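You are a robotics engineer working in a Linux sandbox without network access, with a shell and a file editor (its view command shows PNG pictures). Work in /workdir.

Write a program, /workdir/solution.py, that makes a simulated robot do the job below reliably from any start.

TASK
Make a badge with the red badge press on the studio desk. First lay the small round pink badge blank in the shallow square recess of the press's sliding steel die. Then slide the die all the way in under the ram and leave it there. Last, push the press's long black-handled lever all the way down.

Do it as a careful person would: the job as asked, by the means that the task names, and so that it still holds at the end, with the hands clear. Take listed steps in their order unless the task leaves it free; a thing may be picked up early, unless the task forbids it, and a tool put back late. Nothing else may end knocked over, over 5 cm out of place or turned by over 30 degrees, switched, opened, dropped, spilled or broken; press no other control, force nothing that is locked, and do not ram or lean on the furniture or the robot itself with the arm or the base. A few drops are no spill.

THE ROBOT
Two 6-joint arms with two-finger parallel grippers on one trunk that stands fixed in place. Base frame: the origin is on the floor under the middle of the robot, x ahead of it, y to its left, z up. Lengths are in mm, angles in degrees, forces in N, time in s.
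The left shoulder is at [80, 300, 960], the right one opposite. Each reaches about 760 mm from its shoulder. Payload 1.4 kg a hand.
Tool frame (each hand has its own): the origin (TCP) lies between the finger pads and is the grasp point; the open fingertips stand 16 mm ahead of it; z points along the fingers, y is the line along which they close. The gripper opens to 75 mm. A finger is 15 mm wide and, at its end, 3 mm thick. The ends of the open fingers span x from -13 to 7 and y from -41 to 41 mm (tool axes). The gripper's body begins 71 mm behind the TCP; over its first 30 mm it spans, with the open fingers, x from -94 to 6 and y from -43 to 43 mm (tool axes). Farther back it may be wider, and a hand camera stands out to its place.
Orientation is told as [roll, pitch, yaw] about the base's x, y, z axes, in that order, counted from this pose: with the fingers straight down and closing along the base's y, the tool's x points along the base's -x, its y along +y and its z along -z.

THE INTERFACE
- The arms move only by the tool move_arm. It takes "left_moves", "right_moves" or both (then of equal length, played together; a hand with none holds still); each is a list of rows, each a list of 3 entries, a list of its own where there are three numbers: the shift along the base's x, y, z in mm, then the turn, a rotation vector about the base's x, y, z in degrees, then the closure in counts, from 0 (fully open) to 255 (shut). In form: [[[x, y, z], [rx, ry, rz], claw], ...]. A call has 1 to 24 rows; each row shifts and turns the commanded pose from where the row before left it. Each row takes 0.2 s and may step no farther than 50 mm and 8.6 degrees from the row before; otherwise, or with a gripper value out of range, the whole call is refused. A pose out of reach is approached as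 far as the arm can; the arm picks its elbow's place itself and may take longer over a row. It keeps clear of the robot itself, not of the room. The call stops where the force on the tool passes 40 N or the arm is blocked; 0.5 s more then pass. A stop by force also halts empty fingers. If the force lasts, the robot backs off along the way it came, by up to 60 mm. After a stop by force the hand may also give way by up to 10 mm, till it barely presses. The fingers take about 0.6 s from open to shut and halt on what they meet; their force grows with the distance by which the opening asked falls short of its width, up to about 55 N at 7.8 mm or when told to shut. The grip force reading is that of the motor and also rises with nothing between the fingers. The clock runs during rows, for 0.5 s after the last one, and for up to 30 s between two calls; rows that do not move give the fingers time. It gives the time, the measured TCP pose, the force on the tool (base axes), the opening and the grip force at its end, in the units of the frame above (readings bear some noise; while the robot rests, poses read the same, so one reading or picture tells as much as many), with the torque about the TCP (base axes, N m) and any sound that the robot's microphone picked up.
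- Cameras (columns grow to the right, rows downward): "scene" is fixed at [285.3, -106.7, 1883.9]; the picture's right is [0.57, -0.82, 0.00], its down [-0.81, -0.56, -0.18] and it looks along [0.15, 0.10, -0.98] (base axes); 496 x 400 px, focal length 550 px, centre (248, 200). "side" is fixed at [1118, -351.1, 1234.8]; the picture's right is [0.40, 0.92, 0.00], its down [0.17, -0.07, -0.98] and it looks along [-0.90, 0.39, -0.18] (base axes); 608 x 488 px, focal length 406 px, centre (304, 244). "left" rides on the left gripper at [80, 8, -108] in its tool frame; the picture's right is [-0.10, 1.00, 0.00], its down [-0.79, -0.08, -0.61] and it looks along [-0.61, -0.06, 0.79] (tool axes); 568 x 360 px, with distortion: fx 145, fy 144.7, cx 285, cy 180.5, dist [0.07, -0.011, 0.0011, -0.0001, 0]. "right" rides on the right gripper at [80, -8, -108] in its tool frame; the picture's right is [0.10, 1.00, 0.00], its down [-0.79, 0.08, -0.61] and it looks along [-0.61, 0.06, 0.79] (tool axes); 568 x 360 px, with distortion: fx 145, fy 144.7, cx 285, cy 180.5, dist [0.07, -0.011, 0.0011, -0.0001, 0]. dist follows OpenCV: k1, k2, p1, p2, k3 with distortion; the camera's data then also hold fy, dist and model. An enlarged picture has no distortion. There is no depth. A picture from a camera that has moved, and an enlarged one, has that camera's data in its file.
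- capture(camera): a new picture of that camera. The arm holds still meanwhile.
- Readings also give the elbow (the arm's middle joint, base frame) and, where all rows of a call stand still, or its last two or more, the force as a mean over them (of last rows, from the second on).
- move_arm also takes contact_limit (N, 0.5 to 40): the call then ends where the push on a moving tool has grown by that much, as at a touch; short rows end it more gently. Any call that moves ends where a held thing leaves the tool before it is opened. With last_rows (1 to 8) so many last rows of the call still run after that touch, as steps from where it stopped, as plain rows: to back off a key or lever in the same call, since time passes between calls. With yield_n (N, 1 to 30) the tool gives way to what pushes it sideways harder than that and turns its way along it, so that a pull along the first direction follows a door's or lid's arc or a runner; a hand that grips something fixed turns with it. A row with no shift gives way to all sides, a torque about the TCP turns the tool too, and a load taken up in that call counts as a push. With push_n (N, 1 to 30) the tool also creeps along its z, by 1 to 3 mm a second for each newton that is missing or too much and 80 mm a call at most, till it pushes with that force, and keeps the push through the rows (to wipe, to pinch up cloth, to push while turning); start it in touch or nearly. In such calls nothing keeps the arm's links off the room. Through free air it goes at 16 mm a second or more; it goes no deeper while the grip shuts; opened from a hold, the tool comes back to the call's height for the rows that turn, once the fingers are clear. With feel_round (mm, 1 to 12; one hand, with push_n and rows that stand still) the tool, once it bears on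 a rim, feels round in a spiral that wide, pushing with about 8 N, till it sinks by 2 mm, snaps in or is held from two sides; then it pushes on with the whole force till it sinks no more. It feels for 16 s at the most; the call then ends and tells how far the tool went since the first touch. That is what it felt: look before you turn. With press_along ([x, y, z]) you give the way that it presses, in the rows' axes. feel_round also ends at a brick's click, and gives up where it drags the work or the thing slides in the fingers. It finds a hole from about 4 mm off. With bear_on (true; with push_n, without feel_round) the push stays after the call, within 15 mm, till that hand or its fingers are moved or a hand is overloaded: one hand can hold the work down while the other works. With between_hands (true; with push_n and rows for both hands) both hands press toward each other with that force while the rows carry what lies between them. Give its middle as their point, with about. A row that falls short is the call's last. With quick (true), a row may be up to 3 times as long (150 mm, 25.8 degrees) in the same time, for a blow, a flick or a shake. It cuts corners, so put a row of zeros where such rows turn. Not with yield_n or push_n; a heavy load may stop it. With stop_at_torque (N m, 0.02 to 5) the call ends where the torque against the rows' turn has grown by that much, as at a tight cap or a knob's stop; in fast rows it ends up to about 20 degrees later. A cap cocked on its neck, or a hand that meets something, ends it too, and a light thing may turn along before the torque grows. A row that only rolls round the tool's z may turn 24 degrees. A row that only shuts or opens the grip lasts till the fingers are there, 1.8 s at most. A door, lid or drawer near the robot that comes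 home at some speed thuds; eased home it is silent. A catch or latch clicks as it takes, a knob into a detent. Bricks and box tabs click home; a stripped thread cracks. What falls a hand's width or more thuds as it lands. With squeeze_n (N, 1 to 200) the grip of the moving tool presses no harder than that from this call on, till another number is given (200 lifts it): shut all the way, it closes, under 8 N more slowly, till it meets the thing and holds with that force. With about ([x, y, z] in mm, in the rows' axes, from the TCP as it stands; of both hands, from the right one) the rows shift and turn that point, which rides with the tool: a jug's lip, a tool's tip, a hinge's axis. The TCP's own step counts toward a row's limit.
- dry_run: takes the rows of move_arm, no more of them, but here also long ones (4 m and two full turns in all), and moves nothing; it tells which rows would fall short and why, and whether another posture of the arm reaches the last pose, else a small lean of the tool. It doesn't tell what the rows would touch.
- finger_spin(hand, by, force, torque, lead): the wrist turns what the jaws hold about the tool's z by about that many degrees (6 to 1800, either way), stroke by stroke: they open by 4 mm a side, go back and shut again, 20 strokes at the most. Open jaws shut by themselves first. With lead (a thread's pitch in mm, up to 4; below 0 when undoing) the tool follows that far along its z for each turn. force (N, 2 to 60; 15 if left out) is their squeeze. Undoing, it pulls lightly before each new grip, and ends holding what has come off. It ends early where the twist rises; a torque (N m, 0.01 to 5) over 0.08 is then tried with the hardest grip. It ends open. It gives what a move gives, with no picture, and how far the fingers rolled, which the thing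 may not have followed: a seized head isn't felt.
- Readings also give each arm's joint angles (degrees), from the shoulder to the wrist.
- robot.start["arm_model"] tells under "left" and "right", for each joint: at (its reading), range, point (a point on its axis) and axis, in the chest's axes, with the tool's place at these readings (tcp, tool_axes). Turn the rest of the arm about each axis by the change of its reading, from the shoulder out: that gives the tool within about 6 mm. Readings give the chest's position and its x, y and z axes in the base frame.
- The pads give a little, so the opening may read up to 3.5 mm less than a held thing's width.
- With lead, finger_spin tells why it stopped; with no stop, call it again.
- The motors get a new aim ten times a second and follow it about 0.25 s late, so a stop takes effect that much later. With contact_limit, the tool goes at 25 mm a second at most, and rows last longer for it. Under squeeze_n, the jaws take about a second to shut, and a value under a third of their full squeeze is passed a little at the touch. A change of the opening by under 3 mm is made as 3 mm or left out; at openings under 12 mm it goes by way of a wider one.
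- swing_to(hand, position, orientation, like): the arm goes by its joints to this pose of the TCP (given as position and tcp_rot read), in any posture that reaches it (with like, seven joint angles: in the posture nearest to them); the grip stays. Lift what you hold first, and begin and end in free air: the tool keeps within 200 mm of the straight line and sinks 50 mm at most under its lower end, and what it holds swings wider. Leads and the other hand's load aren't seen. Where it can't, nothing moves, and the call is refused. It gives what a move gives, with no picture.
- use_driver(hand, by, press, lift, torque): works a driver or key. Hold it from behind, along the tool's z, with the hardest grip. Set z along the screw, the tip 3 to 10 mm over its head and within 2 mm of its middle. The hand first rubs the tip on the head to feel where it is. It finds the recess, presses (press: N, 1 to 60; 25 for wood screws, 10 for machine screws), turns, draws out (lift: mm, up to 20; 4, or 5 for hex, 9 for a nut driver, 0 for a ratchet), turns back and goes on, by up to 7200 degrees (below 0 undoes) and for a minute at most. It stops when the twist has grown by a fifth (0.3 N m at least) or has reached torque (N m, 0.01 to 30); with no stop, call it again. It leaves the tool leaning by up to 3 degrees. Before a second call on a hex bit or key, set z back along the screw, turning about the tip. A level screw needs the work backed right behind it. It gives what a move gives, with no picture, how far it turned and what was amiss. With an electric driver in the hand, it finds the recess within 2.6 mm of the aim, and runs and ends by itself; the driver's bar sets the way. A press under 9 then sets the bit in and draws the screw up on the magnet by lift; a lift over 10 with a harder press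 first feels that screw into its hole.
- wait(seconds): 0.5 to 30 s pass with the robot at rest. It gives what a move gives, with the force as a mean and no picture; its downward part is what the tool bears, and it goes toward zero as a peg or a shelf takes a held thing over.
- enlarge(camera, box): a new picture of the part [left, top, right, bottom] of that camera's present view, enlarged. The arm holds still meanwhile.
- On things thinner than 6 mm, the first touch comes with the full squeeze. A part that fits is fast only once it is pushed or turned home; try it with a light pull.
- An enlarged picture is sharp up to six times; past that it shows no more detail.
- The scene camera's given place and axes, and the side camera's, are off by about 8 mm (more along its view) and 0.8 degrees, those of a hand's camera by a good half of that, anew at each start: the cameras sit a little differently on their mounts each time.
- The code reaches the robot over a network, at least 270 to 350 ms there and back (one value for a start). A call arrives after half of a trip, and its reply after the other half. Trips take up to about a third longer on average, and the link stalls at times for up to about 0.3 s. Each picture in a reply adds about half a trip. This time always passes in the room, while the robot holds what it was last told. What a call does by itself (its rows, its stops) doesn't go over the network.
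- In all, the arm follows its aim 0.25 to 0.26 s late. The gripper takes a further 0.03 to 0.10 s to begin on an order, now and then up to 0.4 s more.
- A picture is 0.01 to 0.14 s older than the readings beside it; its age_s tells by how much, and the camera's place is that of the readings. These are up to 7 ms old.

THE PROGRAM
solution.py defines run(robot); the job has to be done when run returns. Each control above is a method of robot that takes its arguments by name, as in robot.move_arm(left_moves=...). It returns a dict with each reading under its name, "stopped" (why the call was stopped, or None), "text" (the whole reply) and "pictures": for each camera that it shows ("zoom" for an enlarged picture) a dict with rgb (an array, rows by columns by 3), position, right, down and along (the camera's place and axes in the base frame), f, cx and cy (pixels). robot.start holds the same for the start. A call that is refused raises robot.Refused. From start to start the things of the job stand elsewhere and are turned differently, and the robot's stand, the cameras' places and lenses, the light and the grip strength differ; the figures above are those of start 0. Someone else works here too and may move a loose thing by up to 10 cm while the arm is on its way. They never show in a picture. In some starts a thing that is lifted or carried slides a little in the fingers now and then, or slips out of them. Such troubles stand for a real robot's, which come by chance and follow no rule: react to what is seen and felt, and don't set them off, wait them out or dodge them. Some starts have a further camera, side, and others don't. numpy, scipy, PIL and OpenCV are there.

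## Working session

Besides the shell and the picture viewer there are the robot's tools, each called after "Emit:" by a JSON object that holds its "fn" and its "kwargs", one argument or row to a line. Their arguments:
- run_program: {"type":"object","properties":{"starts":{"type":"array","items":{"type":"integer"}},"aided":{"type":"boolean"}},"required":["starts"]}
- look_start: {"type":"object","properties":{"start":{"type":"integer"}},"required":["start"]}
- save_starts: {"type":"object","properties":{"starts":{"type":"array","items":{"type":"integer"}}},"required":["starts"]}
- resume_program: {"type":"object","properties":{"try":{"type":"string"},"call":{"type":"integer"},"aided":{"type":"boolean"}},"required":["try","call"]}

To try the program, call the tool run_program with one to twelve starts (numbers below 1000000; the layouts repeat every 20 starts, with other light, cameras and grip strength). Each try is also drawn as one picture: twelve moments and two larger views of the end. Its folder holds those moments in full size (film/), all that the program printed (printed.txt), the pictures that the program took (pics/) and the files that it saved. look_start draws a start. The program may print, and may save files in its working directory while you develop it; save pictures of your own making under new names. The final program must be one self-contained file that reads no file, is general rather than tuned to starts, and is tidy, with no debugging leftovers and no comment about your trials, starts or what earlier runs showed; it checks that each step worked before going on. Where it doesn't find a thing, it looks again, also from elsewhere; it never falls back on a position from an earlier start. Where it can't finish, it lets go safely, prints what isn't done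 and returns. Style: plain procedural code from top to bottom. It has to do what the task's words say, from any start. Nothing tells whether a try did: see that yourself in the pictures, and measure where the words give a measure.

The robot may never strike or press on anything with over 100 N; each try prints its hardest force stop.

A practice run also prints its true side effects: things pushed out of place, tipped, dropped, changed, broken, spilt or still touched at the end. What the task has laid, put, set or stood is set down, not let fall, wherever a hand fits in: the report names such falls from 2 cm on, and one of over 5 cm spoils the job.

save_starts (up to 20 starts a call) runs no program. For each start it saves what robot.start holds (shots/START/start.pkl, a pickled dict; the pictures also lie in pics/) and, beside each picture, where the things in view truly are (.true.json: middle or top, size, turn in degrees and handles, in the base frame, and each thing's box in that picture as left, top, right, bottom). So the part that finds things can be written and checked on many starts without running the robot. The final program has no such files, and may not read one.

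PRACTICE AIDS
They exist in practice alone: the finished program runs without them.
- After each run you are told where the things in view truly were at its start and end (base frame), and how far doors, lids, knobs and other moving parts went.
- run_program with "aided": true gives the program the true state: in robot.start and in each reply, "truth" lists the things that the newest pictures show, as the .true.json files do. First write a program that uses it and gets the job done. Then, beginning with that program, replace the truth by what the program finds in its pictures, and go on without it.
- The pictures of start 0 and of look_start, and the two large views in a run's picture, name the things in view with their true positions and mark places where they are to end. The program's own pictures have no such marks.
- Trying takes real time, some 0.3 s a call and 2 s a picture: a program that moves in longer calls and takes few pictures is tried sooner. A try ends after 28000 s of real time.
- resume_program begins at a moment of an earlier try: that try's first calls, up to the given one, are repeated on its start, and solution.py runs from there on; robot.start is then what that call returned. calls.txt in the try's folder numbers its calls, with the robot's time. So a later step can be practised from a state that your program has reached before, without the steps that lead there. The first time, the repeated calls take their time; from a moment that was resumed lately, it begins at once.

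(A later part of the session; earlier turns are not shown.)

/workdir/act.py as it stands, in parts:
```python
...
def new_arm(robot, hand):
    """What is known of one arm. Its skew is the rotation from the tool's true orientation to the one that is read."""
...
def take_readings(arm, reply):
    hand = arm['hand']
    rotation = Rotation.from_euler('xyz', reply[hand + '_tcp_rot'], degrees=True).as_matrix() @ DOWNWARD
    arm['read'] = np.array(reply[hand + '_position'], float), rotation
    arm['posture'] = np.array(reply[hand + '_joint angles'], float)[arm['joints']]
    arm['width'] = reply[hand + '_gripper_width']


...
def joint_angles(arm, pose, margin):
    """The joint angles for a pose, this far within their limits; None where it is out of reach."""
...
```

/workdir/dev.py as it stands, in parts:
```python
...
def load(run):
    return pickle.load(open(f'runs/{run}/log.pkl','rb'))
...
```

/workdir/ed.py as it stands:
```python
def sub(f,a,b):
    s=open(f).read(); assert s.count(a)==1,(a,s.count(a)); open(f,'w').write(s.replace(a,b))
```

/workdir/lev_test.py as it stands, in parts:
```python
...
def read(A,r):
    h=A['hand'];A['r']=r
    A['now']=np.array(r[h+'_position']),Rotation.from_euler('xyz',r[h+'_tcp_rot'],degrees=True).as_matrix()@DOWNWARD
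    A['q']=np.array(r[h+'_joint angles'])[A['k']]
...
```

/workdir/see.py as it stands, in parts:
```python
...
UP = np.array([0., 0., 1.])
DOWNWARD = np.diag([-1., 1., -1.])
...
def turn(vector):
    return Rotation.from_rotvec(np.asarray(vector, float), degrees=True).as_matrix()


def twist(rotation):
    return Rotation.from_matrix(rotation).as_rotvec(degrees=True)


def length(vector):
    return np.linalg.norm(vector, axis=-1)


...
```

```bash
cd /workdir; cat > mk_hard.py <<'E'
import pickle,sys,numpy as np
run,call,mode=sys.argv[1],int(sys.argv[2]),sys.argv[3]
L=pickle.load(open(f'runs/{run}/log.pkl','rb'))
last=max(i for i,(n,k,r) in enumerate(L) if n=='move_arm')
rest=[(np.round(np.array([r[0]+r[1]+[r[2]] for r in k['left_moves']]),3).tolist()) for n,k,r in L[call+1:last+1] if n=='move_arm']
e=[i for i,(n,k,r) in enumerate(L) if n=='enlarge'][-2]
v=L[e-1][2]
open('solution.py','w').write(f'''import numpy as np, cv2
from scipy.spatial.transform import Rotation as R
REST={rest}
def run(robot):
    def show(r):
        t = {{t['name']: t for t in r['truth']}}
        print(r['clock'], t.get('badge press lever', {{}}).get('now'), t.get('badge blank', {{}}).get('centre'), r['left_position'], r['left_contact_force'], r['stopped'], [l for l in r['text'].split('\\n') if l.startswith(('hear', 'sound'))])
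        return r
    claw = 153
    def mv(d, n=1, w=(0, 0, 0), **k): return show(robot.move_arm(left_moves=[[list(d), list(w), claw]] * n, **k))
    def play(rows): return show(robot.move_arm(left_moves=[[r[:3], r[3:6], int(r[6])] for r in rows]))
    {mode}
    for rows in REST: r = play(rows)
    claw = 15
    d = np.array({v['left_position']}) - r['left_position']
    w = (R.from_euler('xyz', {v['left_tcp_rot']}, degrees=True) * R.from_euler('xyz', r['left_tcp_rot'], degrees=True).inv()).as_rotvec(degrees=True)
    mv((d / 16).tolist(), 16, (w / 16).tolist())
    cv2.imwrite('a.png', robot.enlarge(camera='left', box={L[e][1]['box']})['pictures']['zoom']['rgb'][..., ::-1])
    show(robot.wait(seconds=1))
''')
E
python3 mk_hard.py 036_start206 117 "mv([0,0,-4],6); mv([0,0,0],5); mv([0,0,4],6)"
```

```text
(no output)
```

Emit:
{"fn": "resume_program", "kwargs": {
  "try": "036_start206",
  "call": 117,
  "aided": true
}}

```text
start 206: the program ran to its end; ended at 209 s after 9 calls; force stops 0; side effects: none; picture: runs/043_start206/film.png
truly, at the start (base frame, mm): badge blank middle [583.0, 89.0, 747.0], turned -159.0 degrees; badge press die cup top [537.0, -113.0, 782.0], turned -135.0 degrees; badge press die middle [534.0, -110.0, 774.0], slid to 0.0 (shut 0.0, open 115.0); badge press lever middle [593.0, -169.0, 1084.0], turned to -0.0 degrees (shut 0.0, open 55.0); plectrum middle [389.0, -162.0, 746.0], turned -135.0 degrees; badge press ram middle [619.0, -194.0, 845.0], slid to 0.0 (shut 0.0, open 29.0); badge press middle [594.0, -170.0, 840.0], turned -135.0 degrees; near monitor speaker middle [834.0, 244.0, 960.0], turned -14.0 degrees; keyboard pitch wheel middle [787.0, -91.0, 804.0], turned to -0.0 degrees (shut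 -40.0, open 40.0)
truly, at the end (base frame, mm): badge blank middle [620.0, -195.0, 784.0], turned 168.0 degrees; badge press die cup top [619.0, -195.0, 782.0], turned -135.0 degrees; badge press die middle [616.0, -191.0, 774.0], slid to 115.0 (shut 0.0, open 115.0); badge press lever middle [593.0, -169.0, 1084.0], turned to -0.0 degrees (shut 0.0, open 55.0); badge press ram middle [619.0, -195.0, 845.0], slid to 0.0 (shut 0.0, open 29.0); badge press middle [594.0, -170.0, 840.0], turned -135.0 degrees; plectrum middle [389.0, -162.0, 746.0], turned -135.0 degrees; keyboard pitch wheel middle [787.0, -91.0, 804.0], turned to -0.0 degrees (shut -40.0, open 40.0); keyboard modulation wheel middle [802.0, -106.0, 804.0], turned to -0.0 degrees (shut -40.0, open 40.0); c two key middle [819.0, -129.0, 798.0], slid to -0.0 (shut 0.0, open 9.0); d two key middle [832.0, -152.0, 798.0], slid to -0.0 (shut 0.0, open 9.0); c sharp two key middle [850.0, -116.0, 804.0], slid to -0.0 (shut 0.0, open 9.0); e two key middle [855.0, -164.0, 798.0], slid to -0.0 (shut 0.0, open 9.0); d sharp two key middle [867.0, -133.0, 804.0], slid to -0.0 (shut 0.0, open 9.0); f two key middle [869.0, -178.0, 798.0], slid to -0.0 (shut 0.0, open 9.0); g two key middle [881.0, -201.0, 798.0], slid to -0.0 (shut 0.0, open 9.0)
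truly, parts that move: badge press die slides from 0 (shut) to 115 (open) mm: 0 at the start, 0 to 115 on the way, 115 at the end; badge press lever turns from 0 (shut) to 55 (open) degrees: -0 at the start, -0 to 51.2 on the way, -0 at the end; badge press ram slides from 0 (shut) to 29 (open) mm: 0 at the start, 0 to 27 on the way, 0 at the end; keyboard pitch wheel turns from -40 (shut) to 40 (open) degrees: -0 at the start, -0 to -0 on the way, -0 at the end; keyboard modulation wheel turns from -40 (shut) to 40 (open) degrees: -0 at the start, -0 to -0 on the way, -0 at the end; c two key slides from 0 (shut) to 9 (open) mm: -0 at the start, -0 to -0 on the way, -0 at the end; d two key slides from 0 (shut) to 9 (open) mm: -0 at the start, -0 to -0 on the way, -0 at the end; c sharp two key slides from 0 (shut) to 9 (open) mm: -0 at the start, -0 to -0 on the way, -0 at the end
185.6 51.2 None [491.8, -118.0, 899.7] [-6.0, 3.6, 26.0] None []
187.5 51.2 None [491.7, -117.9, 899.6] [-5.7, 3.3, 24.6] None []
189.6 51.2 None [491.5, -117.3, 903.2] [-7.2, 5.7, 18.8] None []
195.3 16.3 None [533.8, -152.1, 1037.5] [5.4, -6.5, 2.8] None []
199.4 -0.0 None [579.0, -196.8, 1132.9] [2.7, -2.9, 1.3] None []
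202.4 -0.0 None [464.6, -85.2, 1055.7] [3.6, -3.4, -1.3] None []
206.6 -0.0 None [518.6, -84.9, 906.0] [-6.9, 4.9, -0.3] None []
209.0 -0.0 [620.0, -195.0, 784.0] [518.7, -85.0, 906.2] [-5.1, 2.9, -0.5] None []
```

```bash
cd /workdir; python3 mk_hard.py 036_start222 175 "first = np.vstack(REST[:5] + [REST[5][:6]]).sum(0) / 2; print(first); first[6] = REST[5][0][6]; REST[:6] = [[first.tolist()] * 2 + REST[5][6:]]"
```

```text
(no output)
```

Emit:
{"fn": "resume_program", "kwargs": {
  "try": "036_start222",
  "call": 175,
  "aided": true
}}

```text
start 222: the program ran to its end; ended at 276 s after 6 calls; force stops 0; side effects: none; picture: runs/044_start222/film.png
truly, at the start (base frame, mm): badge blank middle [405.0, 434.0, 747.0], turned 153.0 degrees; badge press die cup top [360.0, 300.0, 782.0], turned -90.0 degrees; badge press die middle [355.0, 300.0, 774.0], slid to 0.0 (shut 0.0, open 115.0); badge press lever middle [439.0, 300.0, 1084.0], turned to -0.0 degrees (shut 0.0, open 55.0); plectrum middle [290.0, 161.0, 746.0], turned -90.0 degrees; badge press ram middle [475.0, 300.0, 845.0], slid to 0.0 (shut 0.0, open 29.0); badge press middle [440.0, 300.0, 840.0], turned -90.0 degrees; keyboard pitch wheel middle [521.0, 492.0, 804.0], turned to -0.0 degrees (shut -40.0, open 40.0); keyboard modulation wheel middle [542.0, 492.0, 804.0], turned to -0.0 degrees (shut -40.0, open 40.0); c two key middle [570.0, 488.0, 798.0], slid to -0.0 (shut 0.0, open 9.0); d two key middle [595.0, 481.0, 798.0], slid to -0.0 (shut 0.0, open 9.0); c sharp two key middle [584.0, 519.0, 804.0], slid to -0.0 (shut 0.0, open 9.0); e two key middle [620.0, 488.0, 798.0], slid to -0.0 (shut 0.0, open 9.0); d sharp two key middle [607.0, 519.0,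 804.0], slid to -0.0 (shut 0.0, open 9.0); f two key middle [641.0, 488.0, 798.0], slid to -0.0 (shut 0.0, open 9.0); g two key middle [666.0, 481.0, 798.0], slid to -0.0 (shut 0.0, open 9.0)
truly, at the end (base frame, mm): badge blank middle [475.0, 300.0, 784.0], turned 155.0 degrees; badge press die cup top [475.0, 300.0, 782.0], turned -90.0 degrees; badge press die middle [471.0, 300.0, 774.0], slid to 115.0 (shut 0.0, open 115.0); badge press lever middle [439.0, 300.0, 1084.0], turned to -0.0 degrees (shut 0.0, open 55.0); badge press ram middle [475.0, 300.0, 845.0], slid to 0.0 (shut 0.0, open 29.0); badge press middle [440.0, 300.0, 840.0], turned -90.0 degrees; plectrum middle [290.0, 161.0, 746.0], turned -90.0 degrees; keyboard pitch wheel middle [521.0, 492.0, 804.0], turned to -0.0 degrees (shut -40.0, open 40.0); keyboard modulation wheel middle [542.0, 492.0, 804.0], turned to -0.0 degrees (shut -40.0, open 40.0); c two key middle [570.0, 488.0, 798.0], slid to -0.0 (shut 0.0, open 9.0); d two key middle [595.0, 481.0, 798.0], slid to -0.0 (shut 0.0, open 9.0); c sharp two key middle [584.0, 519.0, 804.0], slid to -0.0 (shut 0.0, open 9.0); e two key middle [620.0, 488.0, 798.0], slid to -0.0 (shut 0.0, open 9.0); d sharp two key middle [607.0, 519.0, 804.0], slid to -0.0 (shut 0.0, open 9.0); f two key middle [641.0, 488.0, 798.0], slid to -0.0 (shut 0.0, open 9.0); g two key middle [666.0, 481.0, 798.0], slid to -0.0 (shut 0.0, open 9.0)
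truly, parts that move: badge press die slides from 0 (shut) to 115 (open) mm: 0 at the start, 0 to 115 on the way, 115 at the end; badge press lever turns from 0 (shut) to 55 (open) degrees: -0 at the start, -0 to 51.1 on the way, -0 at the end; badge press ram slides from 0 (shut) to 29 (open) mm: 0 at the start, 0 to 26.9 on the way, 0 at the end; keyboard pitch wheel turns from -40 (shut) to 40 (open) degrees: -0 at the start, -0 to -0 on the way, -0 at the end; keyboard modulation wheel turns from -40 (shut) to 40 (open) degrees: -0 at the start, -0 to -0 on the way, -0 at the end; c two key slides from 0 (shut) to 9 (open) mm: -0 at the start, -0 to -0 on the way, -0 at the end; d two key slides from 0 (shut) to 9 (open) mm: -0 at the start, -0 to -0 on the way, -0 at the end; c sharp two key slides from 0 (shut) to 9 (open) mm: -0 at the start, -0 to -0 on the way, -0 at the end
[ 8.8180e+00 -3.2650e-01  8.4715e+00  1.7200e-01 -2.3595e+00 -1.3000e-02
  1.1775e+03]
263.1 10.1 [475.0, 300.0, 784.0] [390.1, 269.3, 1049.4] [-0.7, 1.6, -1.5] None []
266.0 -0.0 [475.0, 300.0, 784.0] [434.1, 269.5, 1099.9] [-4.2, 0.4, -4.3] None []
269.1 -0.0 [475.0, 300.0, 784.0] [303.7, 274.3, 1105.4] [1.1, 1.1, 2.8] None []
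273.1 -0.0 [475.0, 300.0, 784.0] [322.4, 311.1, 880.7] [-0.9, -1.4, 2.5] None []
275.5 -0.0 [475.0, 300.0, 784.0] [322.2, 311.1, 880.6] [-0.6, -1.3, 1.4] None []
```

```bash
cd /workdir; cat > mk_hard.py <<'E'
import pickle,sys,numpy as np
from scipy.spatial.transform import Rotation as R
run,call,mode=sys.argv[1],int(sys.argv[2]),sys.argv[3]
L=pickle.load(open(f'runs/{run}/log.pkl','rb'))
def meas(r): return np.array(r['left_position'],float),R.from_euler('xyz',r['left_tcp_rot'],degrees=True)
p,q=meas(L[0][2]); C={}
for i,(n,k,r) in enumerate(L):
    if n=='move_arm' and 'left_moves' in k:
        path=[]
        for d,w,c in k['left_moves']:
            p,q=p+d,R.from_rotvec(w,degrees=True)*q; path.append(np.round(np.r_[p,q.as_rotvec(),c],4).tolist())
        C[i]=path
        if r['stopped']: p,q=meas(r)
last=max(C)
e=[i for i,(n,k,r) in enumerate(L) if n=='enlarge'][-2]
back=[x for i in range(last-2,last+1) for x in C[i]]
z=L[call][2]['left_position'][2]
back=[x for x in back if x[2]>z+10][::2]+[C[e-1][-1]]
open('solution.py','w').write(f'''import numpy as np, cv2
from scipy.spatial.transform import Rotation as R
BACK={back}
START={C[call][-1]}
def run(robot):
    S = dict(p=np.array(START[:3]), q=R.from_rotvec(START[3:6]), claw=int(START[6]))
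    def show(r):
        t = {{t['name']: t for t in r['truth']}}
        print(r['clock'], t.get('badge press lever', {{}}).get('now'), t.get('badge blank', {{}}).get('centre'), r['left_position'], r['left_tcp_rot'], r['left_contact_force'], r['left_joint angles'], [l for l in r['text'].split('\\n') if not l.startswith(('left', 'right', 'chest', 'clock'))])
        return r
    def sync(r): S.update(p=np.array(r['left_position']), q=R.from_euler('xyz', r['left_tcp_rot'], degrees=True))
    def mv(d, n=1, w=(0, 0, 0), **k):
        r = show(robot.move_arm(left_moves=[[list(d), list(w), S['claw']]] * n, **k))
        S['p'] = S['p'] + n * np.array(d); S['q'] = R.from_rotvec(n * np.array(w), degrees=True) * S['q']
        if r['stopped'] or 'push_n' in k: sync(r)
        return r
    {mode}
    rows = []
    for x in BACK:
        d, w = np.array(x[:3]) - S['p'], (R.from_rotvec(x[3:6]) * S['q'].inv()).as_rotvec(degrees=True)
        n = int(max(np.linalg.norm(d) / 25, np.linalg.norm(w) / 7)) + 1
        rows += [[(d / n).tolist(), (w / n).tolist(), int(x[6])]] * n
        S.update(p=np.array(x[:3]), q=R.from_rotvec(x[3:6]))
    for i in range(0, len(rows), 24): r = robot.move_arm(left_moves=rows[i:i + 24])
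    cv2.imwrite('a.png', robot.enlarge(camera='left', box={L[e][1]['box']})['pictures']['zoom']['rgb'][..., ::-1])
    show(robot.wait(seconds=1))
''')
E
python3 mk_hard.py 036_start206 117 "mv([0,0,0],24,push_n=30,press_along=[0,0,-1]); show(robot.wait(seconds=1))"
```

```text
(no output)
```

Emit:
{"fn": "resume_program", "kwargs": {
  "try": "036_start206",
  "call": 117,
  "aided": true
}}

```text
start 206: the program ran to its end; ended at 201 s after 6 calls; force stops 0; side effects: none; picture: runs/045_start206/film.png
truly, at the start (base frame, mm): badge blank middle [583.0, 89.0, 747.0], turned -159.0 degrees; badge press die cup top [537.0, -113.0, 782.0], turned -135.0 degrees; badge press die middle [534.0, -110.0, 774.0], slid to 0.0 (shut 0.0, open 115.0); badge press lever middle [593.0, -169.0, 1084.0], turned to -0.0 degrees (shut 0.0, open 55.0); plectrum middle [389.0, -162.0, 746.0], turned -135.0 degrees; badge press ram middle [619.0, -194.0, 845.0], slid to 0.0 (shut 0.0, open 29.0); badge press middle [594.0, -170.0, 840.0], turned -135.0 degrees; near monitor speaker middle [834.0, 244.0, 960.0], turned -14.0 degrees; keyboard pitch wheel middle [787.0, -91.0, 804.0], turned to -0.0 degrees (shut -40.0, open 40.0)
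truly, at the end (base frame, mm): badge blank middle [620.0, -195.0, 784.0], turned 168.0 degrees; badge press die cup top [619.0, -195.0, 782.0], turned -135.0 degrees; badge press die middle [616.0, -191.0, 774.0], slid to 115.0 (shut 0.0, open 115.0); badge press lever middle [593.0, -169.0, 1084.0], turned to -0.0 degrees (shut 0.0, open 55.0); badge press ram middle [619.0, -195.0, 845.0], slid to 0.0 (shut 0.0, open 29.0); badge press middle [594.0, -170.0, 840.0], turned -135.0 degrees; plectrum middle [389.0, -162.0, 746.0], turned -135.0 degrees; keyboard pitch wheel middle [787.0, -91.0, 804.0], turned to -0.0 degrees (shut -40.0, open 40.0); keyboard modulation wheel middle [802.0, -106.0, 804.0], turned to -0.0 degrees (shut -40.0, open 40.0); c two key middle [819.0, -129.0, 798.0], slid to -0.0 (shut 0.0, open 9.0); d two key middle [832.0, -152.0, 798.0], slid to -0.0 (shut 0.0, open 9.0); c sharp two key middle [850.0, -116.0, 804.0], slid to -0.0 (shut 0.0, open 9.0); e two key middle [855.0, -164.0, 798.0], slid to -0.0 (shut 0.0, open 9.0); d sharp two key middle [867.0, -133.0, 804.0], slid to -0.0 (shut 0.0, open 9.0); f two key middle [869.0, -178.0, 798.0], slid to -0.0 (shut 0.0, open 9.0); g two key middle [881.0, -201.0, 798.0], slid to -0.0 (shut 0.0, open 9.0)
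truly, parts that move: badge press die slides from 0 (shut) to 115 (open) mm: 0 at the start, 0 to 115 on the way, 115 at the end; badge press lever turns from 0 (shut) to 55 (open) degrees: -0 at the start, -0 to 51.2 on the way, -0 at the end; badge press ram slides from 0 (shut) to 29 (open) mm: 0 at the start, 0 to 27 on the way, 0 at the end; keyboard pitch wheel turns from -40 (shut) to 40 (open) degrees: -0 at the start, -0 to -0 on the way, -0 at the end; keyboard modulation wheel turns from -40 (shut) to 40 (open) degrees: -0 at the start, -0 to -0 on the way, -0 at the end; c two key slides from 0 (shut) to 9 (open) mm: -0 at the start, -0 to -0 on the way, -0 at the end; d two key slides from 0 (shut) to 9 (open) mm: -0 at the start, -0 to -0 on the way, -0 at the end; c sharp two key slides from 0 (shut) to 9 (open) mm: -0 at the start, -0 to -0 on the way, -0 at the end
187.1 44.9 None [500.8, -122.5, 936.3] [33.6, -0.6, -134.8] [-4.3, 3.8, 8.5] [48.3, 51.5, 0.0, 49.3, 45.6, 91.4, -86.7] ['stops so far: 1', 'stopped in row 14 (left hand): the arm was blocked (hand on something outside); the commanded pose is now the measured one']
189.0 44.9 None [500.7, -122.9, 937.0] [33.7, -0.7, -134.8] [-4.2, 4.7, 8.6] [48.3, 51.5, 0.0, 49.3, 45.6, 91.4, -86.7] ['stops so far: 1']
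201.1 -0.0 [620.0, -195.0, 784.0] [510.5, -79.7, 845.5] [-4.7, -41.7, -67.0] [-7.1, 4.4, -0.2] [35.0, 55.9, 0.0, 59.0, 30.2, 65.0, -25.9] ['stops so far: 1']
```

```bash
cd /workdir; sed -i 's/back=\[x for x in back if x\[2\]>z+10\]\[::2\]+\[C\[e-1\]\[-1\]\]/v=meas(L[e-1][2]); back=[x for x in back if x[2]>z+10][::2]+[np.r_[v[0]+[0,0,8],v[1].as_rotvec(),15].tolist()]/' mk_hard.py; python3 mk_hard.py 036_start222 178 "show(robot.wait(seconds=10))"
```

```text
(no output)
```

Emit:
{"fn": "resume_program", "kwargs": {
  "try": "036_start222",
  "call": 178,
  "aided": true
}}

```text
start 222: the program ran to its end; ended at 288 s after 7 calls; force stops 3, the hardest at 86 N; side effects: badger is still touched; picture: runs/046_start222/film.png
truly, at the start (base frame, mm): badge blank middle [405.0, 434.0, 747.0], turned 153.0 degrees; badge press die cup top [360.0, 300.0, 782.0], turned -90.0 degrees; badge press die middle [355.0, 300.0, 774.0], slid to 0.0 (shut 0.0, open 115.0); badge press lever middle [439.0, 300.0, 1084.0], turned to -0.0 degrees (shut 0.0, open 55.0); plectrum middle [290.0, 161.0, 746.0], turned -90.0 degrees; badge press ram middle [475.0, 300.0, 845.0], slid to 0.0 (shut 0.0, open 29.0); badge press middle [440.0, 300.0, 840.0], turned -90.0 degrees; keyboard pitch wheel middle [521.0, 492.0, 804.0], turned to -0.0 degrees (shut -40.0, open 40.0); keyboard modulation wheel middle [542.0, 492.0, 804.0], turned to -0.0 degrees (shut -40.0, open 40.0); c two key middle [570.0, 488.0, 798.0], slid to -0.0 (shut 0.0, open 9.0); d two key middle [595.0, 481.0, 798.0], slid to -0.0 (shut 0.0, open 9.0); c sharp two key middle [584.0, 519.0, 804.0], slid to -0.0 (shut 0.0, open 9.0); e two key middle [620.0, 488.0, 798.0],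 slid to -0.0 (shut 0.0, open 9.0); d sharp two key middle [607.0, 519.0, 804.0], slid to -0.0 (shut 0.0, open 9.0); f two key middle [641.0, 488.0, 798.0], slid to -0.0 (shut 0.0, open 9.0); g two key middle [666.0, 481.0, 798.0], slid to -0.0 (shut 0.0, open 9.0)
truly, at the end (base frame, mm): badge blank middle [475.0, 300.0, 784.0], turned 155.0 degrees; badge press die cup top [475.0, 300.0, 782.0], turned -90.0 degrees; badge press die middle [471.0, 300.0, 774.0], slid to 115.0 (shut 0.0, open 115.0); badge press lever middle [439.0, 300.0, 1084.0], turned to -0.0 degrees (shut 0.0, open 55.0); badge press middle [440.0, 300.0, 840.0], turned -90.0 degrees; badge press ram middle [475.0, 300.0, 845.0], slid to 0.0 (shut 0.0, open 29.0); plectrum middle [290.0, 161.0, 746.0], turned -90.0 degrees; keyboard pitch wheel middle [521.0, 492.0, 804.0], turned to -0.0 degrees (shut -40.0, open 40.0); keyboard modulation wheel middle [542.0, 492.0, 804.0], turned to -0.0 degrees (shut -40.0, open 40.0); c two key middle [570.0, 488.0, 798.0], slid to -0.0 (shut 0.0, open 9.0); d two key middle [595.0, 481.0, 798.0], slid to -0.0 (shut 0.0, open 9.0); c sharp two key middle [584.0, 519.0, 804.0], slid to -0.0 (shut 0.0, open 9.0); e two key middle [620.0, 488.0, 798.0], slid to -0.0 (shut 0.0, open 9.0); d sharp two key middle [607.0, 519.0, 804.0], slid to -0.0 (shut 0.0, open 9.0); f two key middle [641.0, 488.0, 798.0], slid to -0.0 (shut 0.0, open 9.0); g two key middle [666.0, 481.0, 798.0], slid to -0.0 (shut 0.0, open 9.0)
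truly, parts that move: badge press die slides from 0 (shut) to 115 (open) mm: 0 at the start, 0 to 115 on the way, 115 at the end; badge press lever turns from 0 (shut) to 55 (open) degrees: -0 at the start, -0 to 51.2 on the way, -0 at the end; badge press ram slides from 0 (shut) to 29 (open) mm: 0 at the start, 0 to 27 on the way, 0 at the end; keyboard pitch wheel turns from -40 (shut) to 40 (open) degrees: -0 at the start, -0 to -0 on the way, -0 at the end; keyboard modulation wheel turns from -40 (shut) to 40 (open) degrees: -0 at the start, -0 to -0 on the way, -0 at the end; c two key slides from 0 (shut) to 9 (open) mm: -0 at the start, -0 to -0 on the way, -0 at the end; d two key slides from 0 (shut) to 9 (open) mm: -0 at the start, -0 to -0 on the way, -0 at the end; c sharp two key slides from 0 (shut) to 9 (open) mm: -0 at the start, -0 to -0 on the way, -0 at the end
273.5 51.2 None [320.6, 270.7, 899.4] [19.6, -0.4, -90.2] [-5.3, -1.9, 22.6] [19.4, -13.7, 0.0, 138.3, 36.6, 96.0, -71.7] []
288.2 -0.0 [475.0, 300.0, 784.0] [390.0, 313.7, 806.8] [44.8, -16.5, -74.4] [-0.3, -0.2, 0.0] [6.8, 12.1, 0.0, 160.4, -39.4, 94.7, -62.8] ['stops so far: 3, the hardest at 86 N']
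```

```bash
cd /workdir; python3 - <<'E'
from ed import sub
sub('mk_hard.py',"p,q=meas(L[0][2]); C={}","p,q=meas(L[0][2]); C={}; anchor=[i for i,(n,k,r) in enumerate(L) if n=='enlarge'][-1]-1")
sub('mk_hard.py',"if r['stopped']: p,q=meas(r)","if r['stopped'] or i==anchor: p,q=meas(r)")
E
python3 mk_hard.py 036_start222 179 "pass"; python3 - <<'E'
s=open('/workdir/solution.py').read()
exec(s[:s.index('def run')]); print(START); print([ [round(v) for v in b[:3]] for b in BACK])
E
```

```text
[273.017, 271.3912, 855.2875, 0.0904, -0.1299, -1.5512, 153.0]
[[327, 269, 909], [330, 269, 926], [335, 269, 943], [340, 269, 959], [346, 269, 976], [353, 269, 992], [361, 269, 1008], [369, 269, 1023], [378, 269, 1037], [388, 269, 1052], [398, 269, 1065], [410, 269, 1078], [421, 269, 1090], [434, 269, 1101], [410, 270, 1125], [387, 270, 1150], [364, 271, 1174], [338, 272, 1146], [313, 273, 1117], [323, 311, 888]]
```

Emit:
{"fn": "resume_program", "kwargs": {
  "try": "036_start222",
  "call": 179,
  "aided": true
}}

```text
start 222: the program ran to its end; ended at 276 s after 4 calls; force stops 0; side effects: none; picture: runs/047_start222/film.png
truly, at the start (base frame, mm): badge blank middle [405.0, 434.0, 747.0], turned 153.0 degrees; badge press die cup top [360.0, 300.0, 782.0], turned -90.0 degrees; badge press die middle [355.0, 300.0, 774.0], slid to 0.0 (shut 0.0, open 115.0); badge press lever middle [439.0, 300.0, 1084.0], turned to -0.0 degrees (shut 0.0, open 55.0); plectrum middle [290.0, 161.0, 746.0], turned -90.0 degrees; badge press ram middle [475.0, 300.0, 845.0], slid to 0.0 (shut 0.0, open 29.0); badge press middle [440.0, 300.0, 840.0], turned -90.0 degrees; keyboard pitch wheel middle [521.0, 492.0, 804.0], turned to -0.0 degrees (shut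 -40.0, open 40.0); keyboard modulation wheel middle [542.0, 492.0, 804.0], turned to -0.0 degrees (shut -40.0, open 40.0); c two key middle [570.0, 488.0, 798.0], slid to -0.0 (shut 0.0, open 9.0); d two key middle [595.0, 481.0, 798.0], slid to -0.0 (shut 0.0, open 9.0); c sharp two key middle [584.0, 519.0, 804.0], slid to -0.0 (shut 0.0, open 9.0); e two key middle [620.0, 488.0, 798.0], slid to -0.0 (shut 0.0, open 9.0); d sharp two key middle [607.0, 519.0, 804.0], slid to -0.0 (shut 0.0, open 9.0); f two key middle [641.0, 488.0, 798.0], slid to -0.0 (shut 0.0, open 9.0); g two key middle [666.0, 481.0, 798.0], slid to -0.0 (shut 0.0, open 9.0)
truly, at the end (base frame, mm): badge blank middle [475.0, 300.0, 784.0], turned 155.0 degrees; badge press die cup top [475.0, 300.0, 782.0], turned -90.0 degrees; badge press die middle [471.0, 300.0, 774.0], slid to 115.0 (shut 0.0, open 115.0); badge press lever middle [439.0, 300.0, 1084.0], turned to -0.0 degrees (shut 0.0, open 55.0); badge press ram middle [475.0, 300.0, 845.0], slid to 0.0 (shut 0.0, open 29.0); badge press middle [440.0, 300.0, 840.0], turned -90.0 degrees; plectrum middle [290.0, 161.0, 746.0], turned -90.0 degrees; keyboard pitch wheel middle [521.0, 492.0, 804.0], turned to -0.0 degrees (shut -40.0, open 40.0); keyboard modulation wheel middle [542.0, 492.0, 804.0], turned to -0.0 degrees (shut -40.0, open 40.0); c two key middle [570.0, 488.0, 798.0], slid to -0.0 (shut 0.0, open 9.0); d two key middle [595.0, 481.0, 798.0], slid to -0.0 (shut 0.0, open 9.0); c sharp two key middle [584.0, 519.0, 804.0], slid to -0.0 (shut 0.0, open 9.0); e two key middle [620.0, 488.0, 798.0], slid to -0.0 (shut 0.0, open 9.0); d sharp two key middle [607.0, 519.0, 804.0], slid to -0.0 (shut 0.0, open 9.0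); f two key middle [641.0, 488.0, 798.0], slid to -0.0 (shut 0.0, open 9.0); g two key middle [666.0, 481.0, 798.0], slid to -0.0 (shut 0.0, open 9.0)
truly, parts that move: badge press die slides from 0 (shut) to 115 (open) mm: 0 at the start, 0 to 115 on the way, 115 at the end; badge press lever turns from 0 (shut) to 55 (open) degrees: -0 at the start, -0 to 51.2 on the way, -0 at the end; badge press ram slides from 0 (shut) to 29 (open) mm: 0 at the start, 0 to 27 on the way, 0 at the end; keyboard pitch wheel turns from -40 (shut) to 40 (open) degrees: -0 at the start, -0 to -0 on the way, -0 at the end; keyboard modulation wheel turns from -40 (shut) to 40 (open) degrees: -0 at the start, -0 to -0 on the way, -0 at the end; c two key slides from 0 (shut) to 9 (open) mm: -0 at the start, -0 to -0 on the way, -0 at the end; d two key slides from 0 (shut) to 9 (open) mm: -0 at the start, -0 to -0 on the way, -0 at the end; c sharp two key slides from 0 (shut) to 9 (open) mm: -0 at the start, -0 to -0 on the way, -0 at the end
275.8 -0.0 [475.0, 300.0, 784.0] [325.2, 312.7, 890.1] [0.8, -37.0, -22.2] [-0.3, -0.6, 1.1] [-9.7, -18.9, 0.0, 145.6, 20.3, 72.2, -26.3] []
```

```bash
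cd /workdir; python3 mk_hard.py 036_start222 180 "pass"
```

```text
(no output)
```

Emit:
{"fn": "resume_program", "kwargs": {
  "try": "036_start222",
  "call": 180,
  "aided": true
}}

```text
start 222: the program ran to its end; ended at 277 s after 4 calls; force stops 0; side effects: none; picture: runs/048_start222/film.png
truly, at the start (base frame, mm): badge blank middle [405.0, 434.0, 747.0], turned 153.0 degrees; badge press die cup top [360.0, 300.0, 782.0], turned -90.0 degrees; badge press die middle [355.0, 300.0, 774.0], slid to 0.0 (shut 0.0, open 115.0); badge press lever middle [439.0, 300.0, 1084.0], turned to -0.0 degrees (shut 0.0, open 55.0); plectrum middle [290.0, 161.0, 746.0], turned -90.0 degrees; badge press ram middle [475.0, 300.0, 845.0], slid to 0.0 (shut 0.0, open 29.0); badge press middle [440.0, 300.0, 840.0], turned -90.0 degrees; keyboard pitch wheel middle [521.0, 492.0, 804.0], turned to -0.0 degrees (shut -40.0, open 40.0); keyboard modulation wheel middle [542.0, 492.0, 804.0], turned to -0.0 degrees (shut -40.0, open 40.0); c two key middle [570.0, 488.0, 798.0], slid to -0.0 (shut 0.0, open 9.0); d two key middle [595.0, 481.0, 798.0], slid to -0.0 (shut 0.0, open 9.0); c sharp two key middle [584.0, 519.0, 804.0], slid to -0.0 (shut 0.0, open 9.0); e two key middle [620.0, 488.0, 798.0], slid to -0.0 (shut 0.0, open 9.0); d sharp two key middle [607.0, 519.0, 804.0], slid to -0.0 (shut 0.0, open 9.0); f two key middle [641.0, 488.0, 798.0], slid to -0.0 (shut 0.0, open 9.0); g two key middle [666.0, 481.0, 798.0], slid to -0.0 (shut 0.0, open 9.0)
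truly, at the end (base frame, mm): badge press die cup top [475.0, 300.0, 782.0], turned -90.0 degrees; badge press die middle [471.0, 300.0, 774.0], slid to 115.0 (shut 0.0, open 115.0); badge press lever middle [439.0, 300.0, 1084.0], turned to -0.0 degrees (shut 0.0, open 55.0); badge press ram middle [475.0, 300.0, 845.0], slid to 0.0 (shut 0.0, open 29.0); badge press middle [440.0, 300.0, 840.0], turned -90.0 degrees; plectrum middle [290.0, 161.0, 746.0], turned -90.0 degrees; keyboard pitch wheel middle [521.0, 492.0, 804.0], turned to -0.0 degrees (shut -40.0, open 40.0); keyboard modulation wheel middle [542.0, 492.0, 804.0], turned to -0.0 degrees (shut -40.0, open 40.0); c two key middle [570.0, 488.0, 798.0], slid to -0.0 (shut 0.0, open 9.0); d two key middle [595.0, 481.0, 798.0], slid to -0.0 (shut 0.0, open 9.0); c sharp two key middle [584.0, 519.0, 804.0], slid to -0.0 (shut 0.0, open 9.0); e two key middle [620.0, 488.0, 798.0], slid to -0.0 (shut 0.0, open 9.0); d sharp two key middle [607.0, 519.0, 804.0], slid to -0.0 (shut 0.0, open 9.0); f two key middle [641.0, 488.0, 798.0], slid to -0.0 (shut 0.0, open 9.0); g two key middle [666.0, 481.0, 798.0], slid to -0.0 (shut 0.0, open 9.0); f sharp two key middle [654.0, 519.0, 804.0], slid to -0.0 (shut 0.0, open 9.0)
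truly, parts that move: badge press die slides from 0 (shut) to 115 (open) mm: 0 at the start, 0 to 115 on the way, 115 at the end; badge press lever turns from 0 (shut) to 55 (open) degrees: -0 at the start, -0 to 51.2 on the way, -0 at the end; badge press ram slides from 0 (shut) to 29 (open) mm: 0 at the start, 0 to 27 on the way, 0 at the end; keyboard pitch wheel turns from -40 (shut) to 40 (open) degrees: -0 at the start, -0 to -0 on the way, -0 at the end; keyboard modulation wheel turns from -40 (shut) to 40 (open) degrees: -0 at the start, -0 to -0 on the way, -0 at the end; c two key slides from 0 (shut) to 9 (open) mm: -0 at the start, -0 to -0 on the way, -0 at the end; d two key slides from 0 (shut) to 9 (open) mm: -0 at the start, -0 to -0 on the way, -0 at the end; c sharp two key slides from 0 (shut) to 9 (open) mm: -0 at the start, -0 to -0 on the way, -0 at the end
277.3 -0.0 None [326.8, 313.9, 889.4] [0.6, -37.0, -22.0] [-0.1, -0.5, 1.2] [-10.1, -18.2, 0.0, 145.3, 20.1, 71.9, -26.5] []
```

```bash
cd /workdir; python3 - <<'E'
import cv2, numpy as np
a=cv2.imread('runs/047_start222/a.png'); b=cv2.imread('runs/048_start222/a.png')
def crop(im):
    h,w=im.shape[:2]; return cv2.resize(im[int(.42*h):int(.76*h),int(.42*w):int(.68*w)],(600,490),interpolation=cv2.INTER_CUBIC)
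cv2.imwrite('pics/m.png',np.hstack([crop(a),crop(b)]))
E
```

```text
(no output)
```

View /workdir/pics/m.png

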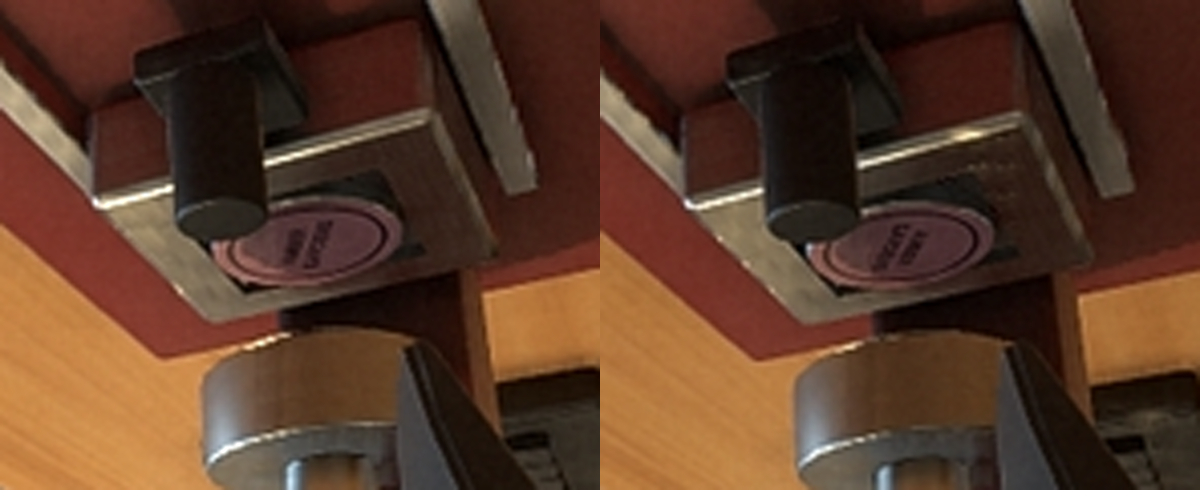

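```bash
cd /workdir; cat > t41.py <<'E'
import pickle,sys,numpy as np
exec(open('see.py').read()+open('act.py').read())
def note(*a):pass
np.set_printoptions(precision=1,suppress=True,linewidth=170)
class Rb: pass
def meas(r): return np.array(r['left_position'],float),Rotation.from_euler('xyz',r['left_tcp_rot'],degrees=True).as_matrix()@DOWNWARD
for run in sys.argv[1:]:
    L=pickle.load(open(f'runs/{run}/log.pkl','rb')); rb=Rb(); rb.start=L[0][2]; arm=new_arm(rb,'left')
    anchor=[i for i,(n,k,r) in enumerate(L) if n=='enlarge'][-1]-1
    print(run)
    for i in range(anchor,len(L)):
        n,k,r=L[i]
        if n!='move_arm': continue
        for d,w,c in k['left_moves']:
            if i>anchor: p,q=p+d,turn(w)@q
        if i==anchor or r['stopped']: p,q=meas(r)
        t={t['name']:t for t in r['truth']}
        if t['badge press lever']['now']>45 or t['badge press lever']['now']<1:
            take_readings(arm,r)
            a0=joint_angles(arm,arm['read'],0.)
            for ex in ([0,24,32] if run.endswith('206') and i==117 else [0]):
                a=joint_angles(arm,(p-ex*UP,q),0.)
                if a is None or a0 is None: print(i,None); continue
                print(i,t['badge press lever']['now'],'F',r['left_contact_force'],'dq',a-a0,'dp',p-ex*UP-arm['read'][0],'%.0f'%length(p-ex*UP-arm['read'][0]),'rot %.1f'%length(twist(q@arm['read'][1].T)))
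print(arm['limits'], L[0][2]['arm_model']['left'].keys())
E
python3 t41.py 036_start206 036_start205 036_start222 026_start122
```

```text
036_start206
100 -0.0 F [-6.4, 6.9, -2.1] dq [0. 0. 0. 0. 0. 0.] dp [0. 0. 0.] 0 rot 0.0
102 -0.0 F [0.3, -1.4, -0.1] dq [-0.2 -0.3  1.6 -0.9 -0.2 -0.1] dp [ 0.9  1.5 -5.5] 6 rot 0.3
103 -0.0 F [-4.9, 5.0, 1.0] dq [-0.1 -0.5  1.7 -1.5  0.3  0. ] dp [ 0.3  2.1 -2.3] 3 rot 0.5
104 -0.0 F [-4.7, 4.0, -1.6] dq [-0.1 -0.5  1.7 -1.5  0.3  0. ] dp [ 0.3  2.1 -2.3] 3 rot 0.5
113 48.2 F [-1.0, 0.7, 12.4] dq [-0.4  3.   5.5  0.9 -1.7  0.6] dp [-19.5  21.1 -65.9] 72 rot 9.5
114 51.0 F [-1.7, 0.1, 12.9] dq [-0.4  2.5  7.   1.1 -2.   0.9] dp [-26.   26.3 -68.9] 78 rot 10.8
115 51.1 F [-0.9, -0.6, 17.0] dq [-0.5  4.6  7.   2.8 -2.4  0.9] dp [-34.9  35.6 -91.3] 104 rot 14.7
116 51.1 F [-3.4, 1.7, 17.3] dq [-0.5  5.4  7.6  3.8 -2.6  1. ] dp [ -41.7   42.3 -102.8] 119 rot 17.1
117 51.2 F [-2.9, 0.5, 20.8] dq [-0.5  6.1  7.2  4.7 -2.7  1.2] dp [ -45.2   45.  -108. ] 125 rot 18.3
117 51.2 F [-2.9, 0.5, 20.8] dq [-0.5  8.   9.1  0.9 -2.7  1.2] dp [ -45.2   45.  -132. ] 147 rot 18.3
117 51.2 F [-2.9, 0.5, 20.8] dq [-0.5  8.8  9.5 -0.2 -2.7  1.2] dp [ -45.2   45.  -140. ] 154 rot 18.3
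119 -0.0 F [-0.8, -0.1, -0.5] dq [-0.1 -0.4  1.5 -2.3  0.2 -0.2] dp [0.6 1.7 1.7] 2 rot 1.2
120 -0.0 F [5.3, -4.5, 0.5] dq [ 0.4 -1.4  1.7 -2.   0.9 -0.5] dp [-5.4  4.4  8.3] 11 rot 1.8
036_start205
119 -0.0 F [-5.6, 7.2, -4.4] dq [0. 0. 0. 0. 0. 0.] dp [0. 0. 0.] 0 rot 0.0
121 -0.0 F [-9.3, 10.5, -5.0] dq [-0.9 -0.4  2.  -1.6 -1.  -0.2] dp [ 5.7  4.4 -5.1] 9 rot 0.3
122 -0.0 F [-1.1, 0.0, 0.2] dq [-0.8 -1.1  3.4 -2.9 -0.8 -0.4] dp [ 5.1  4.9 -3.8] 8 rot 0.6
123 -0.0 F [1.1, -2.0, 0.8] dq [-0.7 -1.4  3.8 -2.2 -0.7  0.1] dp [ 2.7  6.1 -6.5] 9 rot 0.4
124 -0.0 F [1.2, -0.9, 1.1] dq [-0.7 -1.4  3.7 -2.2 -0.7  0.1] dp [ 2.7  6.1 -6.4] 9 rot 0.4
133 49.8 F [-3.4, 0.8, 10.4] dq [-1.1  2.9  4.8 -1.  -2.6  0. ] dp [-12.   17.7 -52.2] 56 rot 7.1
134 51.1 F [-1.1, -1.4, 13.8] dq [-1.1  3.3  5.2 -0.  -3.   0.3] dp [-18.5  22.6 -58.9] 66 rot 9.0
135 51.1 F [-3.8, 0.5, 16.2] dq [-1.2  4.3  6.2  0.3 -3.3  0.4] dp [-24.9  28.3 -72.6] 82 rot 11.3
136 51.1 F [-5.9, 2.6, 17.9] dq [-1.2  5.1  6.4  1.3 -3.9  0.6] dp [-31.   33.3 -81.4] 93 rot 13.5
137 51.2 F [-4.4, 2.9, 19.6] dq [-1.2  5.7  7.3  1.5 -4.3  0.8] dp [-36.9  38.1 -90.7] 105 rot 15.3
138 51.2 F [-4.5, 1.1, 22.5] dq [-1.3  6.4  7.6  2.3 -4.7  1. ] dp [-42.4  42.6 -96.9] 114 rot 17.1
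139 51.2 F [-5.8, 2.0, 24.0] dq [-1.3  7.2  8.3  2.7 -5.1  1.2] dp [ -49.    47.8 -105.9] 126 rot 19.0
140 51.2 F [-6.0, 3.6, 24.5] dq [-1.4  7.4  8.5  3.3 -5.6  1.3] dp [ -53.6   51.9 -108.1] 131 rot 20.3
141 51.2 F [-3.2, 1.0, 27.2] dq [-1.4  7.8  9.   2.9 -5.7  1.3] dp [ -55.    53.5 -113. ] 137 rot 20.6
142 51.2 F [-3.8, 0.6, 27.3] dq [-1.4  7.8  9.   2.9 -5.7  1.3] dp [ -55.1   53.6 -113.2] 137 rot 20.6
143 51.2 F [-3.9, 0.7, 26.9] dq [-1.4  7.8  9.   2.9 -5.7  1.3] dp [ -55.1   53.6 -113.2] 137 rot 20.6
145 -0.0 F [2.7, -2.9, 2.0] dq [-0.4 -1.1  3.3 -3.1 -0.3 -0.3] dp [ 2.5  2.7 -2.9] 5 rot 0.8
146 -0.0 F [5.1, -5.2, 1.5] dq [-0.9 -1.9  1.8 -1.7 -1.1 -0.5] dp [-0.2  7.3  8. ] 11 rot 1.8
036_start222
161 -0.0 F [-2.5, -0.5, -4.1] dq [0. 0. 0. 0. 0. 0.] dp [0. 0. 0.] 0 rot 0.0
163 -0.0 F [-1.8, -1.4, 2.0] dq [ 0.6 -0.2  1.4 -1.2  0.5  0.2] dp [-0.2 -2.4 -5.3] 6 rot 0.2
164 -0.0 F [1.3, -0.9, 1.8] dq [ 0.7 -0.4  1.1 -0.1  0.8  0.7] dp [-3.5 -1.4 -4.8] 6 rot 0.6
165 -0.0 F [-1.9, -0.3, -1.6] dq [ 0.6 -0.4  1.1 -0.8  0.8  0.8] dp [-1.9 -1.3 -3.2] 4 rot 0.5
174 50.9 F [-3.7, -0.3, 11.4] dq [ 0.4  1.6  2.4 -0.2 -1.7  1.5] dp [-16.   -1.9 -20.2] 26 rot 4.2
175 51.1 F [-5.2, 0.8, 15.1] dq [ 0.3  2.1  3.3 -0.3 -2.4  1.5] dp [-22.1  -1.2 -27.2] 35 rot 5.7
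176 51.1 F [-4.1, 0.2, 18.2] dq [ 0.3  2.3  3.7  0.3 -2.9  1.7] dp [-27.9  -0.6 -30.8] 42 rot 7.1
177 51.2 F [-5.2, 1.4, 19.1] dq [ 0.3  2.5  4.4  0.7 -3.4  1.9] dp [-34.1   0.  -34.8] 49 rot 8.4
178 51.2 F [-5.1, -0.8, 23.1] dq [ 0.4  3.1  4.9  1.2 -3.9  2.1] dp [-40.7   0.3 -39.8] 57 rot 10.0
179 51.2 F [-5.3, -0.1, 24.7] dq [ 0.4  3.5  5.2  1.8 -4.4  2.3] dp [-46.1   0.9 -42.7] 63 rot 11.4
180 51.2 F [-6.7, 1.7, 27.2] dq [ 0.4  4.   5.6  2.4 -5.   2.4] dp [-52.4   1.3 -46.4] 70 rot 13.0
182 -0.0 F [-4.1, 0.2, -2.6] dq [ 0.1 -0.5  0.8 -1.3  0.5  0.1] dp [0.6 0.9 1. ] 1 rot 1.1
183 -0.0 F [1.5, -0.2, 4.8] dq [ 1.8 -1.2  1.3 -0.7  1.7  1.3] dp [-3.4 -1.9 -1.3] 4 rot 1.2
026_start122
109 -0.0 F [-0.9, 1.7, -5.0] dq [0. 0. 0. 0. 0. 0.] dp [0. 0. 0.] 0 rot 0.0
111 -0.0 F [-0.3, -0.5, 1.7] dq [ 0.2  0.3  0.3 -0.5 -0.2  0.1] dp [ 1.5 -1.9 -2.9] 4 rot 0.3
112 0.0 F [0.3, 0.6, -0.3] dq [0.2 0.1 0.  1.  0.2 0.7] dp [-3.2  0.1 -4. ] 5 rot 1.2
113 -0.0 F [-0.8, -0.4, -0.2] dq [0.2 0.  0.1 0.4 0.2 0.7] dp [-1.7 -0.8 -2.2] 3 rot 0.7
122 51.0 F [-6.2, -0.6, 9.7] dq [ 0.1  1.9  1.6  0.5 -1.9  1.3] dp [-15.1  -1.3 -18.6] 24 rot 4.6
123 51.1 F [-4.4, -0.3, 16.2] dq [ 0.   2.5  2.6  0.5 -2.5  1.4] dp [-21.3  -0.8 -25.9] 34 rot 6.2
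124 51.1 F [-3.4, -1.3, 17.0] dq [ 0.1  3.   3.1  1.  -2.9  1.6] dp [-27.5  -0.2 -30.6] 41 rot 7.7
125 51.1 F [-2.4, -0.5, 18.9] dq [ 0.   3.1  3.4  1.9 -3.4  1.6] dp [-33.6   0.6 -33.1] 47 rot 9.1
126 51.2 F [-3.1, -1.3, 22.7] dq [ 0.1  3.5  4.   2.3 -3.9  1.9] dp [-40.1   0.9 -37.7] 55 rot 10.6
127 51.2 F [-4.8, 2.1, 24.5] dq [-0.1  3.9  4.4  2.7 -4.4  2.1] dp [-45.3   1.9 -40.9] 61 rot 11.9
128 51.2 F [-4.0, -1.3, 28.8] dq [ 0.   4.7  4.7  3.4 -5.   2.2] dp [-51.8   1.7 -45.4] 69 rot 13.8
130 -0.0 F [-0.6, -0.3, -0.9] dq [ 0.2  0.  -0.3 -0.2  0.4  0.4] dp [ 0.9 -0.5  2.5] 3 rot 0.7
131 -0.0 F [1.2, -0.5, 3.6] dq [ 2.1  0.   0.4 -0.7  2.   1.8] dp [-0.  -4.4  0.5] 4 rot 1.1
[[-148.  173.]
 [ -88.  118.]
 [   2.  175.]
 [ -88.   88.]
 [   2.  178.]
 [-118.  118.]] dict_keys(['at', 'range', 'point', 'axis', 'slides', 'tcp', 'tool_axes'])
```

```bash
cd /workdir; python3 mk_hard.py 036_start206 117 "mv([0,0,-6],3); mv([-10,10,-45],1,(5,5,0)); show(robot.wait(seconds=.5)); mv([10,-10,45],1,(-5,-5,0)); mv([0,0,9],2)"; python3 - <<'E'
import numpy as np
from scipy.spatial.transform import Rotation as R
s=open('/workdir/solution.py').read()
exec(s[:s.index('def run')])
m=R.from_euler('xyz',[28.3,-1.7,-135.3],degrees=True)
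print((R.from_rotvec(START[3:6])*m.inv()).as_rotvec(degrees=True))
E
```

```text
[11.45334686 14.30234864  0.6816542 ]
```

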